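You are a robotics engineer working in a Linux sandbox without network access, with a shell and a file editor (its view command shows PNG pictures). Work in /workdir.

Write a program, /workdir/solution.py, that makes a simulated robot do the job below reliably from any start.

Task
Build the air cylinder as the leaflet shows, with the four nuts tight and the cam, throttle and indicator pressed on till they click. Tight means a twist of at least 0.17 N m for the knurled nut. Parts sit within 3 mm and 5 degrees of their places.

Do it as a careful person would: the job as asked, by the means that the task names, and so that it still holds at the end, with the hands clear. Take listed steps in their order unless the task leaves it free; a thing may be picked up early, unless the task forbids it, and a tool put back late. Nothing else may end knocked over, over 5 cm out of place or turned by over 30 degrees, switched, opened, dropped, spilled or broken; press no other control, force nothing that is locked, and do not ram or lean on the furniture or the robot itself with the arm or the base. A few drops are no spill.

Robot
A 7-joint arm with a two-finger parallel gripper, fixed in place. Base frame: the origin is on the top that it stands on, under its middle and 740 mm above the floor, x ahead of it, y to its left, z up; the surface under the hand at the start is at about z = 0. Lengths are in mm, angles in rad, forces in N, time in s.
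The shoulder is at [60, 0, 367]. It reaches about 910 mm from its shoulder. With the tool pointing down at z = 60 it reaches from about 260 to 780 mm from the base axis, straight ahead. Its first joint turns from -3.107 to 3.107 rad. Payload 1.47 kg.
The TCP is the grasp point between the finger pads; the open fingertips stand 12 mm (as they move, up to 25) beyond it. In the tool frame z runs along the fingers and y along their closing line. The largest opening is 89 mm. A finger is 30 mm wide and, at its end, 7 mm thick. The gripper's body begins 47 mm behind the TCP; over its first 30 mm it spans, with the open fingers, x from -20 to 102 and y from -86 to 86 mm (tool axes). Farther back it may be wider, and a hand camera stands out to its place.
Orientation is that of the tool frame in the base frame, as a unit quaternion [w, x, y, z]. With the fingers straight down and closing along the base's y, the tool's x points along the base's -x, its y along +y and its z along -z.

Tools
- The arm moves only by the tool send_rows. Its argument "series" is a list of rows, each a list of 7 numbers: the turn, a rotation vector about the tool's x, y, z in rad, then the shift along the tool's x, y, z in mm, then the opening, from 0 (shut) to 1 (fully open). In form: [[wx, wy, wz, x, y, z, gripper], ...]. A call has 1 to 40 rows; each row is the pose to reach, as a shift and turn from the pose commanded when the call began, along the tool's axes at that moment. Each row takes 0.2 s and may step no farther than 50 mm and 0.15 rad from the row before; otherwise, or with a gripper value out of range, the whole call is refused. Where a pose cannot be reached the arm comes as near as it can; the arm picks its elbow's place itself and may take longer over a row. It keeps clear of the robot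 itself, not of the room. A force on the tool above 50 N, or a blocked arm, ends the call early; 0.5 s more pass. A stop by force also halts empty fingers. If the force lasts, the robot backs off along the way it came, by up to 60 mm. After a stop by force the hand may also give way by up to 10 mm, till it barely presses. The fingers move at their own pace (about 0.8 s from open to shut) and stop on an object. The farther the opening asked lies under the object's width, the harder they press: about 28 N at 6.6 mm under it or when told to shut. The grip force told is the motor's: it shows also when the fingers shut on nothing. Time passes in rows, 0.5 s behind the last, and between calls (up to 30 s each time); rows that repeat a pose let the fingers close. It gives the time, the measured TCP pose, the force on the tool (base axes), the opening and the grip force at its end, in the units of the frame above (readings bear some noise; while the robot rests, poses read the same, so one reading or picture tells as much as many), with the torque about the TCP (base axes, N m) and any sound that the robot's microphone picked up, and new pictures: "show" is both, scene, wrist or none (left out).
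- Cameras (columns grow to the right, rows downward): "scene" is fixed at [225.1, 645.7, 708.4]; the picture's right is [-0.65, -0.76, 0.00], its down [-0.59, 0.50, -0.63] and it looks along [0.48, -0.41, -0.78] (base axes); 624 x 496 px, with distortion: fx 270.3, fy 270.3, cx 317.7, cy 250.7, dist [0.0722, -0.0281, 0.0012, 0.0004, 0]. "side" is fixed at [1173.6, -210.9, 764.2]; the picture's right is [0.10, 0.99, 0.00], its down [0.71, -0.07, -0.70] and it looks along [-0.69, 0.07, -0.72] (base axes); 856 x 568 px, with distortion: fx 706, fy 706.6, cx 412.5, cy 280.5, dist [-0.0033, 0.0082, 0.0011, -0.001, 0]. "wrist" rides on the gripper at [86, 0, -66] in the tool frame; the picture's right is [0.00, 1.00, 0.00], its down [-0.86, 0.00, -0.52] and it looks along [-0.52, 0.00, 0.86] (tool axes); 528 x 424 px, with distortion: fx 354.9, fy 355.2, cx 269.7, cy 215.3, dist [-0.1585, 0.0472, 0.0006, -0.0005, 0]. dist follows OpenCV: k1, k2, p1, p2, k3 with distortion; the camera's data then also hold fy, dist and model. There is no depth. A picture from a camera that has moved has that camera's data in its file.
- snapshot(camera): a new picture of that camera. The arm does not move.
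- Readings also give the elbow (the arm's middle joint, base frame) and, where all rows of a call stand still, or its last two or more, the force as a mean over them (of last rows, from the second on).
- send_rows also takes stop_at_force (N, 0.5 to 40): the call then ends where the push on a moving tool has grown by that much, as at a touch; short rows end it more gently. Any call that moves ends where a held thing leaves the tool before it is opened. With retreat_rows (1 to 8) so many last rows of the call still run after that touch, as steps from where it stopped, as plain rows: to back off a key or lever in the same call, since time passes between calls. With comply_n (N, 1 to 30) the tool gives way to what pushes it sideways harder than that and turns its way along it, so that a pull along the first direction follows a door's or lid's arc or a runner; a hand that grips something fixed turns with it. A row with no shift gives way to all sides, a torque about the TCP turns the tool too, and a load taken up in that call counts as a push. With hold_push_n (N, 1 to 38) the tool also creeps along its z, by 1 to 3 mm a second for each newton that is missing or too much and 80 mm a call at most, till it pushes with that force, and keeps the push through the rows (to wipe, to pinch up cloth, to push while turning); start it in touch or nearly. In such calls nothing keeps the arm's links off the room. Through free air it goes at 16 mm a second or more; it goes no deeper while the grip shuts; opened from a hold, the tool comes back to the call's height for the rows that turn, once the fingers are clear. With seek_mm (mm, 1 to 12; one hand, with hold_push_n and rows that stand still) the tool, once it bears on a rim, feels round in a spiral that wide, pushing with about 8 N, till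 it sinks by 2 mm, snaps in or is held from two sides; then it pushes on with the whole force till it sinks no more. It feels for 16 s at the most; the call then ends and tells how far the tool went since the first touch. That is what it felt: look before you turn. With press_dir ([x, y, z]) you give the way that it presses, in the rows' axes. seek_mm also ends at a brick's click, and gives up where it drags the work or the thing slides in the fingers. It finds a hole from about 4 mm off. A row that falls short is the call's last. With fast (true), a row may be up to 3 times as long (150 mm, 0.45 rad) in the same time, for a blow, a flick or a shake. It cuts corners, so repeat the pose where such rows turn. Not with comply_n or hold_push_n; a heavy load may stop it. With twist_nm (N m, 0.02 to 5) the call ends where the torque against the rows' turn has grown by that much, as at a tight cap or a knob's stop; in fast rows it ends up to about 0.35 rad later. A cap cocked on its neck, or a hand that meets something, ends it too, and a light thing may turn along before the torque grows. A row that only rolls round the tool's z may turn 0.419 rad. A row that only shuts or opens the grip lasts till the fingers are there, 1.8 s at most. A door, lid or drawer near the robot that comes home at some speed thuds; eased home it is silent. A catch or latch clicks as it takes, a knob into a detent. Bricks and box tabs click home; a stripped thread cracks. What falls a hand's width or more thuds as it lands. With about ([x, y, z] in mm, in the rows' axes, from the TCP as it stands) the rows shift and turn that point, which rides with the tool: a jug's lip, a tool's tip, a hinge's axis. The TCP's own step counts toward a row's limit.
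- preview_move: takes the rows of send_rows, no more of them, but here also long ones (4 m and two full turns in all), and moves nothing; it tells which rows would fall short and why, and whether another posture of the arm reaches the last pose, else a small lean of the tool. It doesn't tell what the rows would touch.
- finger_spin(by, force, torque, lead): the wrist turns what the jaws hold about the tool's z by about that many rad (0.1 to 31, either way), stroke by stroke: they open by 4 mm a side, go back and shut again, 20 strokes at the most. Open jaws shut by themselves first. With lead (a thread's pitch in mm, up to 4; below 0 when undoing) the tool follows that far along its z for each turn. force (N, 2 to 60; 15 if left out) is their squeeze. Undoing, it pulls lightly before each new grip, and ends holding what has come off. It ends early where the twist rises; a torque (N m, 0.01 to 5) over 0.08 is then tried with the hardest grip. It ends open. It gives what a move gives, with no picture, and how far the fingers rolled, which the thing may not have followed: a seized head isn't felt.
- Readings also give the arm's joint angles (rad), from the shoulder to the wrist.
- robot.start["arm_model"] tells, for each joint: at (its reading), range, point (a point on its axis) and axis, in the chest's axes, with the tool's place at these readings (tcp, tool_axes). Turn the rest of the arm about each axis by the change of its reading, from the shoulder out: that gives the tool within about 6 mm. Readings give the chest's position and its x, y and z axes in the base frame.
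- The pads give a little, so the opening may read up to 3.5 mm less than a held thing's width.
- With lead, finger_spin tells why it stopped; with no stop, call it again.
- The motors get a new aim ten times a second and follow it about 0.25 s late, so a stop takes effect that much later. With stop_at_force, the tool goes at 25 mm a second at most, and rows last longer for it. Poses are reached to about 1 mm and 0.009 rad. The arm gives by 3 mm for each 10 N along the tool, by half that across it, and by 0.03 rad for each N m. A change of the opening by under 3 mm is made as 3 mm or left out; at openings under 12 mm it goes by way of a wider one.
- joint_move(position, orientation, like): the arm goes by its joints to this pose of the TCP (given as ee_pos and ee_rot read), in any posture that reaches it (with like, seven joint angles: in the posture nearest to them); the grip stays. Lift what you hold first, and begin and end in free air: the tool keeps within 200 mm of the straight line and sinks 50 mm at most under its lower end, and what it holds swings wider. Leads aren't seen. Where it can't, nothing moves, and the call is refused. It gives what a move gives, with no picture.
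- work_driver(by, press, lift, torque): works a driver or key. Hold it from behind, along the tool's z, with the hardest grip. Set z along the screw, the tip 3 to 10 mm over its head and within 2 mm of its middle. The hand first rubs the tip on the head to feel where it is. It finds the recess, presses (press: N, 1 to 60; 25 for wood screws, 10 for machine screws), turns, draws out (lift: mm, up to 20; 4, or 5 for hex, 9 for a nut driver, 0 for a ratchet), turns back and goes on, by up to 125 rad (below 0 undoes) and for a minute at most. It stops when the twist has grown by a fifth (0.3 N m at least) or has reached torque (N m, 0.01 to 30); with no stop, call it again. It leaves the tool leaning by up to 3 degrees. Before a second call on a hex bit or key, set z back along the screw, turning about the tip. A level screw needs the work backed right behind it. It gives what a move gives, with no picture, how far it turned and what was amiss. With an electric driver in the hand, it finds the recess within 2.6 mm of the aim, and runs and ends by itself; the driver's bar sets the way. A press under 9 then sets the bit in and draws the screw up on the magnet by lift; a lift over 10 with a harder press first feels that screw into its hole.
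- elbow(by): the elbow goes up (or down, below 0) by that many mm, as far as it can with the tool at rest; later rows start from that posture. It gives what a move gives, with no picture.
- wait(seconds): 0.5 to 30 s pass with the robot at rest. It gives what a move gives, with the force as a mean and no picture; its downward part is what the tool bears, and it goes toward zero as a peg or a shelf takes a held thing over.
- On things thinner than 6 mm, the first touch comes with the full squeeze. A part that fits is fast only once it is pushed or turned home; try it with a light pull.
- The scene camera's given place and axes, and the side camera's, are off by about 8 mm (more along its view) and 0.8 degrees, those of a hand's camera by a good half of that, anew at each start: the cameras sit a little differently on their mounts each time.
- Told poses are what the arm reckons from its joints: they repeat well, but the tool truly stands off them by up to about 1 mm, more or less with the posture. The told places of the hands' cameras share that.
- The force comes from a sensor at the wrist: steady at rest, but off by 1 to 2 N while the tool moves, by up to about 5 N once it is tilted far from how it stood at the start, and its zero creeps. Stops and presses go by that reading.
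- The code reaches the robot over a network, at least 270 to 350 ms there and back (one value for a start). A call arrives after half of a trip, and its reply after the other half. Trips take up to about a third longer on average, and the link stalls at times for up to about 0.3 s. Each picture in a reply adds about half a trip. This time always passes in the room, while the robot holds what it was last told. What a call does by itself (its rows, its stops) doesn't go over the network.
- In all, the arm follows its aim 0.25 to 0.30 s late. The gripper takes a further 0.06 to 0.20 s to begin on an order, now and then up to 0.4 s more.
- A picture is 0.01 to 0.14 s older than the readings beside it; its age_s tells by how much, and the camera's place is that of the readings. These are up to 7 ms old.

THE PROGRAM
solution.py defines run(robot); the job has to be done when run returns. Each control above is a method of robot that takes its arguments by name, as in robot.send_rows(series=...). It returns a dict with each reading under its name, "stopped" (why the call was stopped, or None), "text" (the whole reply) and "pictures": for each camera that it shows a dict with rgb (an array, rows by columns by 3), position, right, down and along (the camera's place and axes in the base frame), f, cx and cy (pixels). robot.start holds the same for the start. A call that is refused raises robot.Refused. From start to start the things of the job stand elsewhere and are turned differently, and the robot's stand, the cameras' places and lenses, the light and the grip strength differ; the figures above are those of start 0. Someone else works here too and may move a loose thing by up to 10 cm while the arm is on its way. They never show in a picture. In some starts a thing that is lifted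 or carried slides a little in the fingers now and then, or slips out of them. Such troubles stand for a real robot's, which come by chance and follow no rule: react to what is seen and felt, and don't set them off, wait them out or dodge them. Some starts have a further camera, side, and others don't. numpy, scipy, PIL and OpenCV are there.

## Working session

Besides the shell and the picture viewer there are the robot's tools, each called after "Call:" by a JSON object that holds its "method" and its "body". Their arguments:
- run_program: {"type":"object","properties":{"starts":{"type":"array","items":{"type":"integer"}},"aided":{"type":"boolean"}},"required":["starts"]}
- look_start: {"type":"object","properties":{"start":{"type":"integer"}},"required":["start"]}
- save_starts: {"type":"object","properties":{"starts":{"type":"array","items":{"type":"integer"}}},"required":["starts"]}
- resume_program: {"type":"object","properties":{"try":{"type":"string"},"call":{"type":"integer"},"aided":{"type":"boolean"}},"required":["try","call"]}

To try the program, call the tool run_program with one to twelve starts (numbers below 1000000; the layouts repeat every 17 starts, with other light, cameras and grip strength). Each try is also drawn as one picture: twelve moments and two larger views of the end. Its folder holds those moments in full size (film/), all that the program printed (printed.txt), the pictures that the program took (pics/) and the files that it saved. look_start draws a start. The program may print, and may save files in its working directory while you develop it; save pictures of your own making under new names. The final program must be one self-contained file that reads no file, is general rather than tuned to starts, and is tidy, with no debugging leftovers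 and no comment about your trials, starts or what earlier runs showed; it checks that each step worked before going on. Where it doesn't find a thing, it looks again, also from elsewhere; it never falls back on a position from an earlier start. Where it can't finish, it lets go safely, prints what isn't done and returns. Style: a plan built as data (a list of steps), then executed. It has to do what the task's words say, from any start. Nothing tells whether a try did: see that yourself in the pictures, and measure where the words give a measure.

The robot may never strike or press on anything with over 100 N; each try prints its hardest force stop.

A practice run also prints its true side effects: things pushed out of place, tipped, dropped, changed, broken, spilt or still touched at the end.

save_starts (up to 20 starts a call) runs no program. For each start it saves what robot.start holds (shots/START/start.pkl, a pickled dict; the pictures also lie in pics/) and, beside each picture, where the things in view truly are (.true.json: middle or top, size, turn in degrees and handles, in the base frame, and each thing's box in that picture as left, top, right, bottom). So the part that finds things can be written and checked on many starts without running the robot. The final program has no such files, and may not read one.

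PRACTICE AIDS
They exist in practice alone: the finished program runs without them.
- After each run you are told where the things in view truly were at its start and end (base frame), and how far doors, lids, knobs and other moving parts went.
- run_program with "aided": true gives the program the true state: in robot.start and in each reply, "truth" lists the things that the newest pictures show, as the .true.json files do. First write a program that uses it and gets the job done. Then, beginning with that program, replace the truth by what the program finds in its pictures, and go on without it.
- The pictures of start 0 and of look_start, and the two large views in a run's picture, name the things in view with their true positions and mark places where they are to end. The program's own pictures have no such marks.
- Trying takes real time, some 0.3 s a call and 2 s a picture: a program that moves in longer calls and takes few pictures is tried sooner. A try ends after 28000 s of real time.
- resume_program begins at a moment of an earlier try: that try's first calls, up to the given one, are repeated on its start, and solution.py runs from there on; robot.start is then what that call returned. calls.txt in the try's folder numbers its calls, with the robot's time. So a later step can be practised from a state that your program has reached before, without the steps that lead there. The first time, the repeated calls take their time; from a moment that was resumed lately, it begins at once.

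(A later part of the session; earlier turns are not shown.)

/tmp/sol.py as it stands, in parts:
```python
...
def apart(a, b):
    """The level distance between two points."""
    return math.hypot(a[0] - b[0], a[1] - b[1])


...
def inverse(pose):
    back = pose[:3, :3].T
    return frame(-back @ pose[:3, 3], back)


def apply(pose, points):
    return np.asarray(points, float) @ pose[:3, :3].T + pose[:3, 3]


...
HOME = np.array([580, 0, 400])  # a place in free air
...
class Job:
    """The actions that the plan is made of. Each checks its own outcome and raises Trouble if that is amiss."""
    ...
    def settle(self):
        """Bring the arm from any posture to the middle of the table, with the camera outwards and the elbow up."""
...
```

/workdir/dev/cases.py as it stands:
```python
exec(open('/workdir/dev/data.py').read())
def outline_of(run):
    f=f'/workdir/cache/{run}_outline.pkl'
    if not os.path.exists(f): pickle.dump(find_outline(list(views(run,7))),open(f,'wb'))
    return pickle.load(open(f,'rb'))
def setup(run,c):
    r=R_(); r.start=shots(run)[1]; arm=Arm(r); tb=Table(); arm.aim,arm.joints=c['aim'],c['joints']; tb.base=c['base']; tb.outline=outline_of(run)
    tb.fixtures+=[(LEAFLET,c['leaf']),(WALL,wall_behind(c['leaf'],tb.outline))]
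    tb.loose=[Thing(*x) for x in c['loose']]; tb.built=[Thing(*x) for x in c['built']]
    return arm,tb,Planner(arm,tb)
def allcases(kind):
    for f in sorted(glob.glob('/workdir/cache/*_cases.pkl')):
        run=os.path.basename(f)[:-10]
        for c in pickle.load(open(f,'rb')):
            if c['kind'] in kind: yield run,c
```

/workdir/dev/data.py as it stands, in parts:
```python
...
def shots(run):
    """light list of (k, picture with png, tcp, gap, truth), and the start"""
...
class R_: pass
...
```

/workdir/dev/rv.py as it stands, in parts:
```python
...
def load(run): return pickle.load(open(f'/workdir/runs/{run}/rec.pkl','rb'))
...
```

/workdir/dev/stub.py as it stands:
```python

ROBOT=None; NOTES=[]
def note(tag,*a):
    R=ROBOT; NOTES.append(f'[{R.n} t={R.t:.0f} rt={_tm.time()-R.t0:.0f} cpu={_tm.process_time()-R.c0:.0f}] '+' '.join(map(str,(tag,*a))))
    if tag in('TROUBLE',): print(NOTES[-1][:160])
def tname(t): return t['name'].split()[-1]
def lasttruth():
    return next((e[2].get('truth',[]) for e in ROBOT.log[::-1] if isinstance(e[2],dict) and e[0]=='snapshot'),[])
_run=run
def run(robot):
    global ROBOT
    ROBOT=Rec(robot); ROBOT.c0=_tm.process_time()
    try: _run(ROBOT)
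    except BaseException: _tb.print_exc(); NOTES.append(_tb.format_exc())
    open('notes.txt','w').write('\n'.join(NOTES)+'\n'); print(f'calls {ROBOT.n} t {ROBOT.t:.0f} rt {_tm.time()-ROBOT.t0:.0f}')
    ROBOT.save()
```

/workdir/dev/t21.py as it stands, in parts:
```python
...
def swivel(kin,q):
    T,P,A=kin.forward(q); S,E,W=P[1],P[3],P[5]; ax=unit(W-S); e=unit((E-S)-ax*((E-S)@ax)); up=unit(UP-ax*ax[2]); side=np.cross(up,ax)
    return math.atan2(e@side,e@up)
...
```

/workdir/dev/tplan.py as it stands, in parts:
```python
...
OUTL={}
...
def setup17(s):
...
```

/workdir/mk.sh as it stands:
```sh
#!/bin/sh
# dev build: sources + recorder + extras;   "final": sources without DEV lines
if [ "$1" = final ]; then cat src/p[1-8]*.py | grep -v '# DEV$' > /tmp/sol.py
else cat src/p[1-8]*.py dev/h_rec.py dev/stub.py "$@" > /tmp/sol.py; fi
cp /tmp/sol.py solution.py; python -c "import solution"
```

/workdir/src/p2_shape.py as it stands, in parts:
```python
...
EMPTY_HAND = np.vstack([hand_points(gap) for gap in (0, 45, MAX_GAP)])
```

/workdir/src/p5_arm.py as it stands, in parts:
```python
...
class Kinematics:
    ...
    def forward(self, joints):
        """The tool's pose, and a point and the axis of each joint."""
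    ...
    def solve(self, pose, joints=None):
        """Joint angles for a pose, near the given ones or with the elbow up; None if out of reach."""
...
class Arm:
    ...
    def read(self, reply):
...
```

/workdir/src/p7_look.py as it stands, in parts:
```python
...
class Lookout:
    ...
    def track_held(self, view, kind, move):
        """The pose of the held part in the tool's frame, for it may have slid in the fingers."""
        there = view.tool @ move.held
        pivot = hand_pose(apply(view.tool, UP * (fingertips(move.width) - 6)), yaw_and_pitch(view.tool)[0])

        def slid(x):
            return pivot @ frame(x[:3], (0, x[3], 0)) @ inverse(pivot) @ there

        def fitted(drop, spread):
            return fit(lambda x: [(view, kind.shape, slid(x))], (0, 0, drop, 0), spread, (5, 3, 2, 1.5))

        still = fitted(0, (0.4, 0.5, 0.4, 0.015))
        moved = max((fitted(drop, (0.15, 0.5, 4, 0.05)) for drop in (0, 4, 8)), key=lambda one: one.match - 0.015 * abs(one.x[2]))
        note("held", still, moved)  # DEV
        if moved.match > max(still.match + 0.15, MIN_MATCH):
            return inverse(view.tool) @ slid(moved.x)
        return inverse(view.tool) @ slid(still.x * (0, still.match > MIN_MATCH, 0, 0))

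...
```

```bash
cd /workdir; sed -i 's/still.match + 0.15/still.match + 0.2/' src/p7_look.py; ./mk.sh; cat > dev/t23.py <<'EOF'
exec(open('/workdir/dev/tplan.py').read().split("if __name__")[0])
exec(open('/workdir/dev/t21.py').read().split("if __name__")[0].split('\n',1)[1])
for run in ['020_start144','020_start148','020_start149','020_start150','020_start152']: OUTL[int(run.split('start')[1])%17]=run
starts=[(int(os.path.basename(d)),pickle.load(open(d+'/start.pkl','rb'))) for d in glob.glob('/workdir/shots/*')]+[(int(r.split('start')[1]),shots(r)[1]) for r in list(OUTL.values())]
for s,st in sorted(starts,key=lambda a:(a[0]%17,a[0])):
    if s%17 not in OUTL: continue
    _,tb,_=setup17(s%17); W=inverse(tb.fixtures[-1][1]); r=R_(); r.start=st; job=Job(r); arm=job.arm; kin=arm.kinematics; Q=[arm.joints]; bad=[0]
    def follow(poses,opening=None,**k):
        for p in poses:
            j=kin.solve(p,Q[-1]); bad[0]+=j is None; Q.append(Q[-1] if j is None else j)
        arm.aim=poses[-1]; arm.joints=Q[-1]; return True
    arm.follow=follow; arm.lift_elbow=lambda:None; job.settle(); n=len(Q); q0=Q[-1]; Q+=list(np.linspace(Q[-1],kin.solve(arm.aim),20))
    F=[kin.forward(q) for q in Q]; el=np.array([-apply(W,f[1][3])[1] for f in F]); hd=np.array([-apply(W,apply(f[0],EMPTY_HAND))[:,1].max() for f in F]); post=min(apart(f[1][3],(-105,165)) for f in F)
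    dev=max(np.linalg.norm(f[0][:3,3]-HOME) for f in F[n:]); low=min(f[0][2,3] for f in F[n:])
    print(s%17,s,'q0',Q[0],f'sw {swivel(kin,Q[0]):.2f}->{swivel(kin,q0):.2f} q3 {q0[2]:.1f} elbow {el[0]:.0f} min {el.min():.0f} hand {hd[0]:.0f} min {hd.min():.0f} post {post:.0f} dev {dev:.0f} low {low:.0f} bad {bad[0]}')
EOF
python dev/t23.py
```

```text
0 0 q0 [-1.86 -0.89  1.21  2.22  0.82  1.41  2.13] sw 0.98->0.34 q3 2.0 elbow 535 min 357 hand 394 min 394 post 235 dev 98 low 400 bad 0
0 102 q0 [ 1.67 -0.6  -1.13  2.14 -0.56  1.32 -2.37] sw -0.66->0.49 q3 -1.4 elbow 266 min 266 hand 587 min 587 post 259 dev 46 low 355 bad 0
2 2 q0 [-1.76 -0.95  1.25  2.26  0.9   1.4   2.22] sw 1.04->0.34 q3 2.0 elbow 484 min 303 hand 388 min 388 post 230 dev 99 low 400 bad 0
2 104 q0 [-0.83 -0.23  0.11  2.3   0.03  1.07  2.4 ] sw 0.03->-0.06 q3 0.4 elbow 275 min 273 hand 196 min 196 post 205 dev 1 low 399 bad 0
3 3 q0 [-0.93  0.13 -0.06  2.09  0.01  0.93  2.15] sw 0.01->-0.07 q3 0.4 elbow 356 min 356 hand 173 min 173 post 247 dev 2 low 398 bad 0
3 105 q0 [-0.88 -0.09  0.08  2.21  0.01  1.02  2.34] sw 0.01->-0.07 q3 0.4 elbow 373 min 373 hand 265 min 265 post 233 dev 2 low 398 bad 0
4 4 q0 [-1.2  -0.07  0.04  2.25  0.    0.96  1.98] sw 0.00->-0.09 q3 0.5 elbow 462 min 462 hand 211 min 211 post 198 dev 3 low 397 bad 0
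4 106 q0 [-1.4   0.03 -0.02  2.24  0.    0.87  1.72] sw 0.00->-0.11 q3 0.6 elbow 438 min 438 hand 106 min 106 post 173 dev 3 low 397 bad 0
5 5 q0 [-0.82 -0.03  0.02  2.05  0.    1.12  2.35] sw 0.00->-0.07 q3 0.4 elbow 371 min 371 hand 267 min 267 post 251 dev 1 low 399 bad 0
5 107 q0 [-1.24 -0.51  0.1   2.43  0.05  1.22  1.97] sw 0.07->-0.08 q3 0.5 elbow 418 min 379 hand 163 min 163 post 134 dev 2 low 398 bad 0
6 6 q0 [ 1.08 -0.62 -0.53  2.49 -0.32  1.22 -2.39] sw -0.40->0.12 q3 -0.6 elbow 200 min 197 hand 381 min 241 post 259 dev 4 low 396 bad 0
6 108 q0 [ 1.43 -0.86 -1.03  2.25 -0.71  1.46 -2.46] sw -0.94->0.47 q3 -1.3 elbow 121 min 121 hand 261 min 231 post 262 dev 43 low 358 bad 0
7 7 q0 [-0.78 -0.01 -0.01  2.29  0.    0.86  2.35] sw -0.00->-0.05 q3 0.3 elbow 470 min 470 hand 366 min 366 post 236 dev 1 low 399 bad 0
7 109 q0 [-1.71 -0.93  1.2   2.23  0.85  1.44  2.28] sw 1.03->0.33 q3 2.0 elbow 678 min 505 hand 602 min 600 post 225 dev 97 low 400 bad 0Traceback (most recent call last):
  File "/workdir/dev/t23.py", line 7, in <module>
    _,tb,_=setup17(s%17); W=inverse(tb.fixtures[-1][1]); r=R_(); r.start=st; job=Job(r); arm=job.arm; kin=arm.kinematics; Q=[arm.joints]; bad=[0]
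           ~~~~~~~^^^^^^
  File "<string>", line 17, in setup17
  File "<string>", line 4, in outline_of
  File "<string>", line 30, in views
  File "<string>", line 38, in mount_of
FileNotFoundError: [Errno 2] No such file or directory: '/workdir/cache/020_start144_mount.pkl'
```

```bash
cd /workdir; sed -i 's/find_outline(list(views(run,7)))/find_outline(list(views(run,7,False)))/' dev/cases.py; python dev/t23.py | tail -n +15
```

```text
8 8 q0 [ 0.94 -0.21 -0.37  2.23 -0.09  1.11 -2.53] sw -0.09->0.10 q3 -0.6 elbow 412 min 404 hand 558 min 346 post 253 dev 3 low 397 bad 0
8 144 q0 [-0.55 -0.14  0.03  2.22  0.    1.06  2.62] sw 0.00->-0.04 q3 0.2 elbow 430 min 427 hand 136 min 136 post 231 dev 1 low 399 bad 0
9 9 q0 [-1.75 -0.95  1.28  2.28  0.92  1.37  2.23] sw 1.03->0.34 q3 2.0 elbow 485 min 303 hand 392 min 391 post 228 dev 98 low 400 bad 0
9 111 q0 [ 1.65 -0.58 -1.15  2.25 -0.56  1.21 -2.36] sw -0.62->0.44 q3 -1.3 elbow 212 min 207 hand 529 min 529 post 262 dev 39 low 362 bad 0
10 10 q0 [-0.73  0.05 -0.05  1.9   0.    1.19  2.36] sw 0.00->-0.06 q3 0.3 elbow 425 min 425 hand 324 min 324 post 269 dev 1 low 399 bad 0
10 112 q0 [-1.39 -0.37  0.1   2.4   0.04  1.11  1.83] sw 0.05->-0.10 q3 0.6 elbow 462 min 441 hand 152 min 152 post 145 dev 3 low 397 bad 0
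11 11 q0 [ 1.51  1.08 -1.97  2.2   0.95  1.57  2.35] sw 1.21->0.39 q3 -1.2 elbow 476 min 230 hand 135 min 106 post 226 dev 32 low 368 bad 0
11 113 q0 [ 0.14  0.13  0.43  2.1  -0.07  0.92 -2.52] sw -0.06->-0.02 q3 0.1 elbow 264 min 226 hand 399 min 142 post 252 dev 0 low 400 bad 0
12 12 q0 [ 0.22  0.07  0.32  2.04 -0.03  1.03 -2.59] sw -0.02->-0.00 q3 0.0 elbow 348 min 327 hand 644 min 576 post 253 dev 0 low 400 bad 0
12 148 q0 [ 1.48 -0.72 -1.24  2.1  -0.69  1.37 -2.64] sw -0.81->-0.28 q3 -2.0 elbow 173 min 173 hand 463 min 463 post 271 dev 91 low 400 bad 0
13 13 q0 [ 1.13  0.85 -1.6   2.06  0.91  1.28  2.3 ] sw 0.92->0.31 q3 -1.1 elbow 655 min 497 hand 594 min 590 post 265 dev 23 low 377 bad 0
13 149 q0 [-1.32 -0.12  0.06  2.2   0.01  1.06  1.87] sw 0.01->-0.10 q3 0.6 elbow 425 min 425 hand 132 min 132 post 183 dev 3 low 397 bad 0
14 14 q0 [ 1.49  1.05 -1.93  2.23  0.96  1.51  2.33] sw 1.16->0.37 q3 -1.2 elbow 566 min 325 hand 216 min 193 post 226 dev 30 low 370 bad 0
14 150 q0 [ 0.93 -0.22 -0.37  2.23 -0.09  1.11 -2.53] sw -0.09->0.10 q3 -0.6 elbow 301 min 294 hand 445 min 236 post 253 dev 3 low 397 bad 0
16 16 q0 [ 1.72 -0.81 -1.27  2.21 -0.8   1.33 -2.33] sw -0.89->-0.30 q3 -2.0 elbow 299 min 299 hand 620 min 620 post 271 dev 93 low 400 bad 0
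16 152 q0 [ 1.53 -0.62 -1.21  2.29 -0.63  1.18 -2.48] sw -0.65->0.44 q3 -1.3 elbow 299 min 293 hand 603 min 603 post 265 dev 39 low 362 bad 0
```

```bash
cd /workdir; ./mk.sh
```

```text
(no output)
```

Call:
{"method": "run_program", "body": {"starts": [154,155,156,157,158,159,160,162,163,164,165,168], "aided": true}}

```text
start 154: the program ran to its end; ended at 788 s after 351 calls; force stops 0; side effects: cy nut on the floor; picture: runs/021_start154/film.png
truly, at the start (base frame, mm): cylinder base middle [484.0, 331.0, 63.0], turned -173.0 degrees; cylinder barrel middle [709.0, 207.0, 35.0], turned 38.0 degrees; piston middle [426.0, 22.0, 64.0], turned 56.0 degrees; stop sleeve middle [663.0, 282.0, 10.0], turned -167.0 degrees; return spring middle [623.0, 104.0, 22.0], turned 78.0 degrees; front cap middle [418.0, 190.0, 18.0], turned -77.0 degrees; guide bush middle [557.0, 130.0, 12.0], turned -129.0 degrees; knurled nut middle [258.0, 239.0, 9.0], turned 65.0 degrees; knurled nut middle [391.0, 352.0, 9.0], turned -97.0 degrees; knurled nut middle [278.0, 183.0, 9.0], turned 89.0 degrees; knurled nut middle [505.0, 24.0, 9.0], turned 126.0 degrees; trip cam middle [298.0, 63.0, 12.0], turned 79.0 degrees; air throttle middle [232.0, 312.0, 9.0], turned -39.0 degrees; pressure indicator middle [351.0, 315.0, 8.0], turned -95.0 degrees; leaflet middle [495.0, -135.0, 133.0], turned -176.0 degrees; fitting holder middle [200.0, 115.0, 9.0], turned 180.0 degrees
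truly, at the end (base frame, mm): cylinder base middle [483.0, 331.0, 63.0], turned -173.0 degrees; cylinder barrel middle [484.0, 316.0, 65.0], turned 28.0 degrees; piston middle [484.0, 316.0, 99.0], turned 60.0 degrees; stop sleeve middle [484.0, 317.0, 61.0], turned 178.0 degrees; return spring middle [482.0, 316.0, 73.0], turned 79.0 degrees; front cap middle [485.0, 316.0, 113.0], turned -83.0 degrees; guide bush middle [557.0, 130.0, 12.0], turned -129.0 degrees; knurled nut middle [454.0, 340.0, 122.0], turned -21.0 degrees; knurled nut middle [516.0, 291.0, 123.0], turned 72.0 degrees; knurled nut middle [411.0, 566.0, -729.0], turned -96.0 degrees; knurled nut middle [461.0, 284.0, 122.0], turned 123.0 degrees; trip cam middle [298.0, 63.0, 12.0], turned 79.0 degrees; air throttle middle [232.0, 312.0, 9.0], turned -39.0 degrees; pressure indicator middle [351.0, 315.0, 8.0], turned -95.0 degrees
[238 t=540 rt=700 cpu=23] TROUBLE the nut slipped out
[279 t=632 rt=764 cpu=33] TROUBLE there is no way to take the nut
[331 t=756 rt=884 cpu=34] TROUBLE there is no way to take the nut
[335 t=766 rt=890 cpu=35] TROUBLE there is no way to take the nut
[339 t=771 rt=893 cpu=36] TROUBLE there is no way to take the nut
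[343 t=776 rt=897 cpu=37] TROUBLE there is no way to take the nut
[347 t=781 rt=901 cpu=39] TROUBLE there is no way to take the nut
Gave up on 'screw on: nut': there is no way to take the nut.
Not done: screw on: nut; tighten: nuts; set in: bush; press on: cam; press on: throttle; press on: indicator; stand back: cylinder
calls 351 t 788 rt 904

start 155: the program ran to its end; ended at 2073 s after 845 calls; force stops 0; side effects: none; picture: runs/021_start155/film.png
truly, at the start (base frame, mm): cylinder base middle [455.0, -203.0, 63.0], turned 135.0 degrees; cylinder barrel middle [555.0, -7.0, 35.0], turned -27.0 degrees; piston middle [709.0, -154.0, 64.0], turned 179.0 degrees; stop sleeve middle [609.0, -215.0, 10.0], turned 23.0 degrees; return spring middle [625.0, -139.0, 22.0], turned -163.0 degrees; front cap middle [626.0, -332.0, 18.0], turned 110.0 degrees; guide bush middle [779.0, -419.0, 12.0], turned -120.0 degrees; knurled nut middle [523.0, -297.0, 9.0], turned -180.0 degrees; knurled nut middle [538.0, -78.0, 9.0], turned 170.0 degrees; knurled nut middle [498.0, 34.0, 9.0], turned -13.0 degrees; knurled nut middle [381.0, -104.0, 9.0], turned 69.0 degrees; trip cam middle [319.0, -75.0, 12.0], turned 86.0 degrees; air throttle middle [360.0, 90.0, 9.0], turned 111.0 degrees; pressure indicator middle [341.0, 12.0, 8.0], turned 174.0 degrees; fitting holder middle [258.0, -25.0, 9.0], turned 135.0 degrees
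truly, at the end (base frame, mm): cylinder base middle [454.0, -204.0, 63.0], turned 134.0 degrees; cylinder barrel middle [444.0, -214.0, 65.0], turned -72.0 degrees; piston middle [444.0, -214.0, 99.0], turned 147.0 degrees; stop sleeve middle [443.0, -215.0, 61.0], turned -14.0 degrees; return spring middle [444.0, -215.0, 73.0], turned 165.0 degrees; front cap middle [443.0, -214.0, 112.0], turned 134.0 degrees; guide bush middle [779.0, -419.0, 12.0], turned -120.0 degrees; knurled nut middle [443.0, -254.0, 122.0], turned 143.0 degrees; knurled nut middle [404.0, -214.0, 122.0], turned 92.0 degrees; knurled nut middle [483.0, -215.0, 122.0], turned -89.0 degrees; knurled nut middle [444.0, -174.0, 122.0], turned -1.0 degrees; trip cam middle [319.0, -75.0, 12.0], turned 86.0 degrees; air throttle middle [360.0, 90.0, 9.0], turned 111.0 degrees; pressure indicator middle [341.0, 12.0, 8.0], turned 174.0 degrees
[477 t=1189 rt=1265 cpu=42] TROUBLE the bush is nowhere to be seen
[568 t=1412 rt=1416 cpu=57] TROUBLE the bush is nowhere to be seen
[659 t=1631 rt=1571 cpu=73] TROUBLE the bush is nowhere to be seen
[750 t=1848 rt=1717 cpu=87] TROUBLE the bush is nowhere to be seen
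[841 t=2067 rt=1837 cpu=99] TROUBLE the bush is nowhere to be seen
Gave up on 'set in: bush': the bush is nowhere to be seen.
Not done: set in: bush; press on: cam; press on: throttle; press on: indicator; stand back: cylinder
calls 845 t 2073 rt 1839

start 156: the program ran to its end; ended at 1235 s after 501 calls; force stops 0; side effects: none; picture: runs/021_start156/film.png
truly, at the start (base frame, mm): cylinder base middle [321.0, -223.0, 63.0], turned 158.0 degrees; cylinder barrel middle [486.0, -72.0, 35.0], turned 53.0 degrees; piston middle [553.0, -436.0, 64.0], turned -69.0 degrees; stop sleeve middle [602.0, -397.0, 10.0], turned 4.0 degrees; return spring middle [456.0, -273.0, 22.0], turned 143.0 degrees; front cap middle [674.0, -328.0, 18.0], turned 17.0 degrees; guide bush middle [508.0, -251.0, 12.0], turned -154.0 degrees; knurled nut middle [626.0, -198.0, 9.0], turned 26.0 degrees; knurled nut middle [298.0, -72.0, 9.0], turned -40.0 degrees; knurled nut middle [532.0, -123.0, 9.0], turned -6.0 degrees; knurled nut middle [431.0, -12.0, 9.0], turned 65.0 degrees; trip cam middle [148.0, -138.0, 12.0], turned -153.0 degrees; air throttle middle [241.0, 29.0, 9.0], turned 129.0 degrees; pressure indicator middle [381.0, -87.0, 8.0], turned 43.0 degrees; leaflet middle [144.0, -395.0, 133.0], turned 134.0 degrees; fitting holder middle [187.0, -95.0, 9.0], turned 135.0 degrees
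truly, at the end (base frame, mm): cylinder base middle [320.0, -221.0, 63.0], turned 158.0 degrees; cylinder barrel middle [314.0, -235.0, 65.0], turned 40.0 degrees; piston middle [315.0, -235.0, 99.0], turned -50.0 degrees; stop sleeve middle [315.0, -235.0, 61.0], turned -1.0 degrees; return spring middle [315.0, -234.0, 73.0], turned 154.0 degrees; front cap middle [314.0, -235.0, 112.0], turned -22.0 degrees; guide bush middle [315.0, -235.0, 128.0], turned -143.0 degrees; knurled nut middle [350.0, -220.0, 122.0], turned -6.0 degrees; knurled nut middle [329.0, -272.0, 122.0], turned -70.0 degrees; knurled nut middle [299.0, -199.0, 122.0], turned -40.0 degrees; knurled nut middle [277.0, -251.0, 122.0], turned 11.0 degrees; trip cam middle [315.0, -235.0, 165.0], turned -119.0 degrees; air throttle middle [358.0, -186.0, 56.0], turned 60.0 degrees; pressure indicator middle [317.0, -169.0, 53.0], turned 65.0 degrees; leaflet middle [144.0, -395.0, 133.0], turned 134.0 degrees; fitting holder middle [187.0, -95.0, 9.0], turned 135.0 degrees
The air cylinder is built.
calls 501 t 1235 rt 1390

start 157: the program ran to its end; ended at 1314 s after 528 calls; force stops 0; side effects: none; picture: runs/021_start157/film.png
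truly, at the start (base frame, mm): cylinder base middle [385.0, -284.0, 63.0], turned -130.0 degrees; cylinder barrel middle [563.0, -327.0, 35.0], turned 155.0 degrees; piston middle [549.0, -638.0, 64.0], turned -68.0 degrees; stop sleeve middle [608.0, -587.0, 10.0], turned 171.0 degrees; return spring middle [209.0, -353.0, 22.0], turned 102.0 degrees; front cap middle [642.0, -492.0, 18.0], turned 3.0 degrees; guide bush middle [297.0, -427.0, 12.0], turned -119.0 degrees; knurled nut middle [292.0, -211.0, 9.0], turned -139.0 degrees; knurled nut middle [395.0, -148.0, 9.0], turned -79.0 degrees; knurled nut middle [479.0, -354.0, 9.0], turned 128.0 degrees; knurled nut middle [200.0, -130.0, 9.0], turned 171.0 degrees; trip cam middle [314.0, -153.0, 12.0], turned 128.0 degrees; air throttle middle [252.0, -65.0, 9.0], turned 83.0 degrees; pressure indicator middle [349.0, -38.0, 8.0], turned 174.0 degrees; leaflet middle [122.0, -542.0, 133.0], turned 142.0 degrees; fitting holder middle [152.0, -201.0, 9.0], turned 135.0 degrees
truly, at the end (base frame, mm): cylinder base middle [383.0, -285.0, 63.0], turned -131.0 degrees; cylinder barrel middle [394.0, -295.0, 65.0], turned 147.0 degrees; piston middle [394.0, -295.0, 99.0], turned -56.0 degrees; stop sleeve middle [395.0, -295.0, 61.0], turned 171.0 degrees; return spring middle [396.0, -295.0, 73.0], turned 120.0 degrees; front cap middle [394.0, -295.0, 112.0], turned -41.0 degrees; guide bush middle [395.0, -295.0, 128.0], turned -95.0 degrees; knurled nut middle [355.0, -298.0, 122.0], turned -132.0 degrees; knurled nut middle [398.0, -334.0, 122.0], turned -125.0 degrees; knurled nut middle [434.0, -292.0, 122.0], turned 103.0 degrees; knurled nut middle [392.0, -255.0, 122.0], turned 144.0 degrees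; trip cam middle [394.0, -295.0, 165.0], turned 120.0 degrees; air throttle middle [362.0, -237.0, 56.0], turned 80.0 degrees; pressure indicator middle [349.0, -38.0, 8.0], turned 174.0 degrees
[503 t=1254 rt=1376 cpu=33] TROUBLE the arm did not get there: it fell short
[505 t=1256 rt=1378 cpu=33] TROUBLE the arm did not get there: it fell short
[507 t=1259 rt=1379 cpu=33] TROUBLE the arm did not get there: it fell short
[509 t=1261 rt=1380 cpu=33] TROUBLE the arm did not get there: it fell short
[511 t=1263 rt=1382 cpu=33] TROUBLE the arm did not get there: it fell short
Gave up on 'press on: indicator': the arm did not get there: it fell short.
[516 t=1299 rt=1451 cpu=86] TROUBLE the arm did not get there: it fell short
[518 t=1302 rt=1453 cpu=86] TROUBLE the arm did not get there: it fell short
[520 t=1304 rt=1454 cpu=86] TROUBLE the arm did not get there: it fell short
[522 t=1306 rt=1455 cpu=86] TROUBLE the arm did not get there: it fell short
[524 t=1309 rt=1456 cpu=86] TROUBLE the arm did not get there: it fell short
Gave up on 'stand back: cylinder': the arm did not get there: it fell short.
Not done: press on: indicator; stand back: cylinder
calls 528 t 1314 rt 1460

start 158: the program ran to its end; ended at 1336 s after 549 calls; force stops 0; side effects: none; picture: runs/021_start158/film.png
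truly, at the start (base frame, mm): cylinder base middle [428.0, -255.0, 63.0], turned 59.0 degrees; cylinder barrel middle [740.0, -285.0, 35.0], turned 150.0 degrees; piston middle [513.0, -432.0, 64.0], turned -30.0 degrees; stop sleeve middle [443.0, -418.0, 10.0], turned -43.0 degrees; return spring middle [263.0, -315.0, 22.0], turned -167.0 degrees; front cap middle [584.0, -324.0, 18.0], turned 72.0 degrees; guide bush middle [330.0, -173.0, 12.0], turned -53.0 degrees; knurled nut middle [228.0, 8.0, 9.0], turned -65.0 degrees; knurled nut middle [382.0, -99.0, 9.0], turned -127.0 degrees; knurled nut middle [409.0, 2.0, 9.0], turned 124.0 degrees; knurled nut middle [552.0, -124.0, 9.0], turned -78.0 degrees; trip cam middle [519.0, -174.0, 12.0], turned -167.0 degrees; air throttle middle [348.0, -38.0, 9.0], turned -82.0 degrees; pressure indicator middle [162.0, 18.0, 8.0], turned 136.0 degrees; leaflet middle [164.0, -440.0, 133.0], turned 132.0 degrees; fitting holder middle [187.0, -95.0, 9.0], turned 135.0 degrees
truly, at the end (base frame, mm): cylinder base middle [426.0, -255.0, 63.0], turned 58.0 degrees; cylinder barrel middle [413.0, -248.0, 65.0], turned 141.0 degrees; piston middle [414.0, -248.0, 99.0], turned -18.0 degrees; stop sleeve middle [414.0, -248.0, 61.0], turned -42.0 degrees; return spring middle [413.0, -248.0, 73.0], turned -135.0 degrees; front cap middle [413.0, -248.0, 112.0], turned 58.0 degrees; guide bush middle [413.0, -248.0, 128.0], turned -104.0 degrees; knurled nut middle [422.0, -286.0, 122.0], turned -129.0 degrees; knurled nut middle [375.0, -256.0, 122.0], turned -165.0 degrees; knurled nut middle [404.0, -209.0, 122.0], turned 58.0 degrees; knurled nut middle [452.0, -238.0, 122.0], turned -139.0 degrees; trip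 cam middle [414.0, -248.0, 165.0], turned -178.0 degrees; air throttle middle [454.0, -299.0, 56.0], turned 56.0 degrees; pressure indicator middle [478.0, -261.0, 53.0], turned 35.0 degrees; leaflet middle [164.0, -440.0, 133.0], turned 132.0 degrees; fitting holder middle [187.0, -95.0, 9.0], turned 135.0 degrees
The air cylinder is built.
calls 549 t 1335 rt 1364

start 159: the program ran to its end; ended at 1336 s after 522 calls; force stops 0; side effects: none; picture: runs/021_start159/film.png
truly, at the start (base frame, mm): cylinder base middle [483.0, 248.0, 63.0], turned -6.0 degrees; cylinder barrel middle [736.0, 109.0, 35.0], turned -53.0 degrees; piston middle [641.0, 211.0, 64.0], turned -49.0 degrees; stop sleeve middle [636.0, -38.0, 10.0], turned -152.0 degrees; return spring middle [826.0, 294.0, 22.0], turned -164.0 degrees; front cap middle [798.0, 11.0, 18.0], turned -20.0 degrees; guide bush middle [604.0, 329.0, 12.0], turned -104.0 degrees; knurled nut middle [637.0, 155.0, 9.0], turned 172.0 degrees; knurled nut middle [382.0, 131.0, 9.0], turned 121.0 degrees; knurled nut middle [365.0, 62.0, 9.0], turned 160.0 degrees; knurled nut middle [462.0, 119.0, 9.0], turned -36.0 degrees; trip cam middle [396.0, 8.0, 12.0], turned -116.0 degrees; air throttle middle [220.0, 245.0, 9.0], turned -82.0 degrees; pressure indicator middle [314.0, 275.0, 8.0], turned -82.0 degrees; fitting holder middle [250.0, 65.0, 9.0], turned 180.0 degrees
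truly, at the end (base frame, mm): cylinder base middle [483.0, 248.0, 63.0], turned -6.0 degrees; cylinder barrel middle [484.0, 263.0, 65.0], turned -66.0 degrees; piston middle [484.0, 263.0, 99.0], turned -74.0 degrees; stop sleeve middle [484.0, 263.0, 61.0], turned -137.0 degrees; return spring middle [485.0, 263.0, 73.0], turned 165.0 degrees; front cap middle [484.0, 263.0, 112.0], turned -6.0 degrees; guide bush middle [484.0, 263.0, 128.0], turned -113.0 degrees; knurled nut middle [515.0, 287.0, 122.0], turned 116.0 degrees; knurled nut middle [509.0, 232.0, 122.0], turned 48.0 degrees; knurled nut middle [454.0, 238.0, 122.0], turned 115.0 degrees; knurled nut middle [459.0, 293.0, 122.0], turned -74.0 degrees; trip cam middle [484.0, 263.0, 165.0], turned -122.0 degrees; air throttle middle [456.0, 203.0, 56.0], turned -42.0 degrees; pressure indicator middle [500.0, 199.0, 53.0], turned -41.0 degrees; fitting holder middle [250.0, 65.0, 9.0], turned 180.0 degrees; leaflet middle [419.0, -196.0, 133.0], turned -179.0 degrees
The air cylinder is built.
calls 522 t 1336 rt 1469

start 160: the program ran to its end; ended at 1357 s after 557 calls; force stops 0; side effects: none; picture: runs/021_start160/film.png
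truly, at the start (base frame, mm): cylinder base middle [367.0, -292.0, 63.0], turned 135.0 degrees; cylinder barrel middle [437.0, -371.0, 35.0], turned 53.0 degrees; piston middle [505.0, -332.0, 64.0], turned 54.0 degrees; stop sleeve middle [363.0, -133.0, 10.0], turned 149.0 degrees; return spring middle [211.0, -329.0, 22.0], turned 172.0 degrees; front cap middle [692.0, -533.0, 18.0], turned 157.0 degrees; guide bush middle [452.0, -436.0, 12.0], turned -91.0 degrees; knurled nut middle [535.0, -230.0, 9.0], turned -53.0 degrees; knurled nut middle [443.0, -149.0, 9.0], turned -7.0 degrees; knurled nut middle [201.0, -144.0, 9.0], turned -2.0 degrees; knurled nut middle [353.0, -38.0, 9.0], turned -168.0 degrees; trip cam middle [217.0, -15.0, 12.0], turned 176.0 degrees; air throttle middle [300.0, -172.0, 9.0], turned -31.0 degrees; pressure indicator middle [318.0, -102.0, 8.0], turned 63.0 degrees; leaflet middle [188.0, -594.0, 133.0], turned 140.0 degrees; fitting holder middle [152.0, -201.0, 9.0], turned 135.0 degrees
truly, at the end (base frame, mm): cylinder base middle [366.0, -292.0, 63.0], turned 134.0 degrees; cylinder barrel middle [355.0, -302.0, 65.0], turned 51.0 degrees; piston middle [355.0, -303.0, 99.0], turned 47.0 degrees; stop sleeve middle [356.0, -303.0, 61.0], turned 142.0 degrees; return spring middle [355.0, -304.0, 73.0], turned -168.0 degrees; front cap middle [354.0, -302.0, 112.0], turned 134.0 degrees; guide bush middle [355.0, -303.0, 128.0], turned -88.0 degrees; knurled nut middle [356.0, -263.0, 122.0], turned -103.0 degrees; knurled nut middle [354.0, -342.0, 122.0], turned -58.0 degrees; knurled nut middle [315.0, -302.0, 122.0], turned -37.0 degrees; knurled nut middle [395.0, -303.0, 122.0], turned 125.0 degrees; trip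 cam middle [355.0, -303.0, 165.0], turned 136.0 degrees; air throttle middle [415.0, -275.0, 56.0], turned 58.0 degrees; pressure indicator middle [384.0, -244.0, 53.0], turned 45.0 degrees; fitting holder middle [152.0, -201.0, 9.0], turned 135.0 degrees; leaflet middle [188.0, -594.0, 133.0], turned 140.0 degrees
[137 t=304 rt=343 cpu=25] TROUBLE the cap slipped out
The air cylinder is built.
calls 557 t 1356 rt 1457

start 162: the program ran to its end; ended at 1356 s after 535 calls; force stops 0; side effects: none; picture: runs/021_start162/film.png
truly, at the start (base frame, mm): cylinder base middle [536.0, -134.0, 63.0], turned 111.0 degrees; cylinder barrel middle [799.0, -368.0, 35.0], turned -81.0 degrees; piston middle [507.0, -382.0, 64.0], turned -151.0 degrees; stop sleeve middle [685.0, -214.0, 10.0], turned -27.0 degrees; return spring middle [571.0, -272.0, 22.0], turned -28.0 degrees; front cap middle [790.0, -241.0, 18.0], turned -42.0 degrees; guide bush middle [613.0, -328.0, 12.0], turned -43.0 degrees; knurled nut middle [407.0, 5.0, 9.0], turned 154.0 degrees; knurled nut middle [460.0, -17.0, 9.0], turned -77.0 degrees; knurled nut middle [365.0, 97.0, 9.0], turned -133.0 degrees; knurled nut middle [343.0, 166.0, 9.0], turned -113.0 degrees; trip cam middle [531.0, 41.0, 12.0], turned -118.0 degrees; air throttle middle [370.0, -168.0, 9.0], turned -133.0 degrees; pressure indicator middle [467.0, -313.0, 8.0], turned 134.0 degrees; leaflet middle [223.0, -363.0, 133.0], turned 129.0 degrees
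truly, at the end (base frame, mm): cylinder base middle [533.0, -133.0, 63.0], turned 112.0 degrees; cylinder barrel middle [519.0, -138.0, 65.0], turned -90.0 degrees; piston middle [519.0, -138.0, 99.0], turned -88.0 degrees; stop sleeve middle [520.0, -138.0, 61.0], turned 21.0 degrees; return spring middle [520.0, -139.0, 73.0], turned 22.0 degrees; front cap middle [519.0, -139.0, 112.0], turned 22.0 degrees; guide bush middle [519.0, -139.0, 128.0], turned 15.0 degrees; knurled nut middle [534.0, -102.0, 122.0], turned 126.0 degrees; knurled nut middle [503.0, -175.0, 122.0], turned -82.0 degrees; knurled nut middle [482.0, -123.0, 122.0], turned -164.0 degrees; knurled nut middle [555.0, -154.0, 122.0], turned -146.0 degrees; trip cam middle [519.0, -138.0, 165.0], turned -100.0 degrees; air throttle middle [584.0, -136.0, 56.0], turned 52.0 degrees; pressure indicator middle [568.0, -95.0, 53.0], turned 21.0 degrees; fitting holder middle [293.0, -60.0, 9.0], turned 135.0 degrees; leaflet middle [223.0, -363.0, 133.0], turned 129.0 degrees
The air cylinder is built.
calls 535 t 1356 rt 1506

start 163: the program ran to its end; ended at 1401 s after 587 calls; force stops 0; side effects: none; picture: runs/021_start163/film.png
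truly, at the start (base frame, mm): cylinder base middle [332.0, -304.0, 63.0], turned -82.0 degrees; cylinder barrel middle [624.0, -478.0, 35.0], turned 108.0 degrees; piston middle [477.0, -439.0, 64.0], turned 14.0 degrees; stop sleeve middle [505.0, -495.0, 10.0], turned 58.0 degrees; return spring middle [588.0, -277.0, 22.0], turned -48.0 degrees; front cap middle [718.0, -406.0, 18.0], turned -110.0 degrees; guide bush middle [623.0, -571.0, 12.0], turned -14.0 degrees; knurled nut middle [274.0, -160.0, 9.0], turned -128.0 degrees; knurled nut middle [294.0, -99.0, 9.0], turned 118.0 degrees; knurled nut middle [351.0, -2.0, 9.0], turned -102.0 degrees; knurled nut middle [248.0, 11.0, 9.0], turned 84.0 degrees; trip cam middle [370.0, -144.0, 12.0], turned -158.0 degrees; air throttle middle [456.0, -240.0, 9.0], turned 144.0 degrees; pressure indicator middle [168.0, -234.0, 8.0], turned 81.0 degrees; fitting holder middle [187.0, -166.0, 9.0], turned 135.0 degrees
truly, at the end (base frame, mm): cylinder base middle [332.0, -304.0, 63.0], turned -82.0 degrees; cylinder barrel middle [346.0, -302.0, 65.0], turned 65.0 degrees; piston middle [347.0, -302.0, 99.0], turned -22.0 degrees; stop sleeve middle [347.0, -302.0, 61.0], turned 32.0 degrees; return spring middle [346.0, -300.0, 73.0], turned -97.0 degrees; front cap middle [346.0, -302.0, 112.0], turned -172.0 degrees; guide bush middle [346.0, -302.0, 128.0], turned -50.0 degrees; knurled nut middle [371.0, -270.0, 122.0], turned 162.0 degrees; knurled nut middle [323.0, -333.0, 122.0], turned 14.0 degrees; knurled nut middle [378.0, -326.0, 122.0], turned 144.0 degrees; knurled nut middle [315.0, -278.0, 122.0], turned -33.0 degrees; trip cam middle [347.0, -302.0, 165.0], turned 144.0 degrees; air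 throttle middle [282.0, -288.0, 56.0], turned -165.0 degrees; pressure indicator middle [288.0, -332.0, 53.0], turned -131.0 degrees; leaflet middle [148.0, -464.0, 133.0], turned 135.0 degrees; fitting holder middle [187.0, -166.0, 9.0], turned 135.0 degrees
The air cylinder is built.
calls 587 t 1401 rt 1482

start 164: the program ran to its end; ended at 1375 s after 549 calls; force stops 0; side effects: none; picture: runs/021_start164/film.png
truly, at the start (base frame, mm): cylinder base middle [612.0, 263.0, 63.0], turned 15.0 degrees; cylinder barrel middle [430.0, 352.0, 35.0], turned -56.0 degrees; piston middle [799.0, 51.0, 64.0], turned 176.0 degrees; stop sleeve middle [734.0, 400.0, 10.0], turned -141.0 degrees; return spring middle [667.0, 47.0, 22.0], turned 100.0 degrees; front cap middle [797.0, 294.0, 18.0], turned 15.0 degrees; guide bush middle [503.0, 114.0, 12.0], turned -27.0 degrees; knurled nut middle [434.0, 418.0, 9.0], turned -166.0 degrees; knurled nut middle [448.0, 231.0, 9.0], turned 38.0 degrees; knurled nut middle [191.0, 367.0, 9.0], turned 89.0 degrees; knurled nut middle [171.0, 187.0, 9.0], turned 134.0 degrees; trip cam middle [137.0, 251.0, 12.0], turned -47.0 degrees; air throttle middle [396.0, 228.0, 9.0], turned -85.0 degrees; pressure indicator middle [300.0, 392.0, 8.0], turned -73.0 degrees; fitting holder middle [250.0, 165.0, 9.0], turned 180.0 degrees
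truly, at the end (base frame, mm): cylinder base middle [612.0, 264.0, 63.0], turned 15.0 degrees; cylinder barrel middle [608.0, 278.0, 65.0], turned -85.0 degrees; piston middle [609.0, 279.0, 99.0], turned -173.0 degrees; stop sleeve middle [609.0, 279.0, 61.0], turned -165.0 degrees; return spring middle [607.0, 278.0, 73.0], turned 114.0 degrees; front cap middle [608.0, 278.0, 112.0], turned 15.0 degrees; guide bush middle [609.0, 278.0, 128.0], turned -19.0 degrees; knurled nut middle [642.0, 258.0, 122.0], turned 123.0 degrees; knurled nut middle [574.0, 298.0, 122.0], turned -3.0 degrees; knurled nut middle [628.0, 312.0, 122.0], turned -1.0 degrees; knurled nut middle [588.0, 244.0, 122.0], turned 125.0 degrees; trip cam middle [609.0, 279.0, 165.0], turned -100.0 degrees; air throttle middle [603.0, 213.0, 56.0], turned -62.0 degrees; pressure indicator middle [645.0, 224.0, 53.0], turned -81.0 degrees; leaflet middle [377.0, -84.0, 133.0], turned 179.0 degrees
The air cylinder is built.
calls 549 t 1375 rt 1450

start 165: the program ran to its end; ended at 1625 s after 660 calls; force stops 0; side effects: pressed on walls with the arm or base; picture: runs/021_start165/film.png
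truly, at the start (base frame, mm): cylinder base middle [405.0, -158.0, 63.0], turned -108.0 degrees; cylinder barrel middle [596.0, -143.0, 35.0], turned -56.0 degrees; piston middle [716.0, -440.0, 64.0], turned 129.0 degrees; stop sleeve middle [497.0, -337.0, 10.0], turned -116.0 degrees; return spring middle [814.0, -355.0, 22.0], turned -56.0 degrees; front cap middle [632.0, -338.0, 18.0], turned 168.0 degrees; guide bush middle [458.0, 65.0, 12.0], turned 28.0 degrees; knurled nut middle [573.0, -218.0, 9.0], turned 27.0 degrees; knurled nut middle [386.0, 9.0, 9.0], turned 157.0 degrees; knurled nut middle [272.0, 207.0, 9.0], turned -147.0 degrees; knurled nut middle [544.0, 25.0, 9.0], turned -114.0 degrees; trip cam middle [296.0, 50.0, 12.0], turned 33.0 degrees; air throttle middle [507.0, -18.0, 9.0], turned -88.0 degrees; pressure indicator middle [412.0, 111.0, 8.0], turned 39.0 degrees; fitting holder middle [293.0, -60.0, 9.0], turned 135.0 degrees
truly, at the end (base frame, mm): cylinder base middle [404.0, -160.0, 63.0], turned -109.0 degrees; cylinder barrel middle [418.0, -165.0, 65.0], turned -61.0 degrees; piston middle [418.0, -165.0, 99.0], turned 144.0 degrees; stop sleeve middle [418.0, -165.0, 61.0], turned -85.0 degrees; return spring middle [420.0, -165.0, 73.0], turned -78.0 degrees; front cap middle [418.0, -165.0, 112.0], turned 161.0 degrees; guide bush middle [419.0, -166.0, 128.0], turned -1.0 degrees; knurled nut middle [454.0, -148.0, 122.0], turned 2.0 degrees; knurled nut middle [382.0, -182.0, 122.0], turned 92.0 degrees; knurled nut middle [401.0, -129.0, 122.0], turned 121.0 degrees; knurled nut middle [435.0, -200.0, 122.0], turned -169.0 degrees; trip cam middle [418.0, -165.0, 165.0], turned 2.0 degrees; air throttle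 middle [367.0, -123.0, 56.0], turned 165.0 degrees; pressure indicator middle [260.0, -213.0, 8.0], turned 54.0 degrees; leaflet middle [339.0, -411.0, 133.0], turned 141.0 degrees; fitting holder middle [293.0, -60.0, 9.0], turned 135.0 degrees
[546 t=1362 rt=1480 cpu=33] TROUBLE the indicator does not go in
[581 t=1445 rt=1546 cpu=34] TROUBLE the indicator does not go in
[620 t=1546 rt=1635 cpu=37] TROUBLE the indicator is not in its place
[645 t=1598 rt=1670 cpu=42] TROUBLE there is no way to take the indicator
[649 t=1602 rt=1674 cpu=42] TROUBLE there is no way to take the indicator
Gave up on 'press on: indicator': there is no way to take the indicator.
Not done: press on: indicator
calls 660 t 1625 rt 1686

start 168: the program ran to its end; ended at 1112 s after 458 calls; force stops 0; side effects: none; picture: runs/021_start168/film.png
truly, at the start (base frame, mm): cylinder base middle [404.0, -318.0, 63.0], turned 130.0 degrees; cylinder barrel middle [484.0, -502.0, 35.0], turned 12.0 degrees; piston middle [611.0, -440.0, 64.0], turned 48.0 degrees; stop sleeve middle [583.0, -226.0, 10.0], turned 25.0 degrees; return spring middle [300.0, -402.0, 22.0], turned 135.0 degrees; front cap middle [729.0, -423.0, 18.0], turned -34.0 degrees; guide bush middle [286.0, -144.0, 12.0], turned 18.0 degrees; knurled nut middle [232.0, -83.0, 9.0], turned -141.0 degrees; knurled nut middle [416.0, -32.0, 9.0], turned 112.0 degrees; knurled nut middle [350.0, -170.0, 9.0], turned -22.0 degrees; knurled nut middle [404.0, -127.0, 9.0], turned -70.0 degrees; trip cam middle [301.0, -290.0, 12.0], turned 10.0 degrees; air throttle middle [298.0, -52.0, 9.0], turned 82.0 degrees; pressure indicator middle [331.0, -231.0, 8.0], turned 85.0 degrees; leaflet middle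 [247.0, -556.0, 133.0], turned 133.0 degrees; fitting holder middle [187.0, -166.0, 9.0], turned 135.0 degrees
truly, at the end (base frame, mm): cylinder base middle [404.0, -318.0, 63.0], turned 130.0 degrees; cylinder barrel middle [529.0, -543.0, 35.0], turned 12.0 degrees; piston middle [611.0, -440.0, 64.0], turned 48.0 degrees; stop sleeve middle [583.0, -226.0, 10.0], turned 25.0 degrees; return spring middle [300.0, -402.0, 22.0], turned 135.0 degrees; front cap middle [729.0, -423.0, 18.0], turned -34.0 degrees; guide bush middle [286.0, -144.0, 12.0], turned 18.0 degrees; knurled nut middle [232.0, -83.0, 9.0], turned -141.0 degrees; knurled nut middle [416.0, -32.0, 9.0], turned 112.0 degrees; knurled nut middle [350.0, -170.0, 9.0], turned -22.0 degrees; knurled nut middle [404.0, -127.0, 9.0], turned -70.0 degrees; trip cam middle [301.0, -290.0, 12.0], turned 10.0 degrees; air throttle middle [298.0, -52.0, 9.0], turned 82.0 degrees; pressure indicator middle [331.0, -231.0, 8.0], turned 85.0 degrees
[116 t=292 rt=308 cpu=47] TROUBLE the barrel is nowhere to be seen
[199 t=493 rt=486 cpu=69] TROUBLE the barrel is nowhere to be seen
[282 t=689 rt=632 cpu=90] TROUBLE the barrel is nowhere to be seen
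[370 t=902 rt=758 cpu=111] TROUBLE the barrel is nowhere to be seen
[454 t=1105 rt=892 cpu=134] TROUBLE the barrel is nowhere to be seen
Gave up on 'set in: barrel': the barrel is nowhere to be seen.
Not done: set in: barrel; set in: piston; set in: sleeve; set in: spring; set in: cap; screw on: nut; screw on: nut; screw on: nut; screw on: nut; tighten: nuts; set in: bush; press on: cam; press on: throttle; press on: indicator; stand back: cylinder
calls 458 t 1112 rt 894
```

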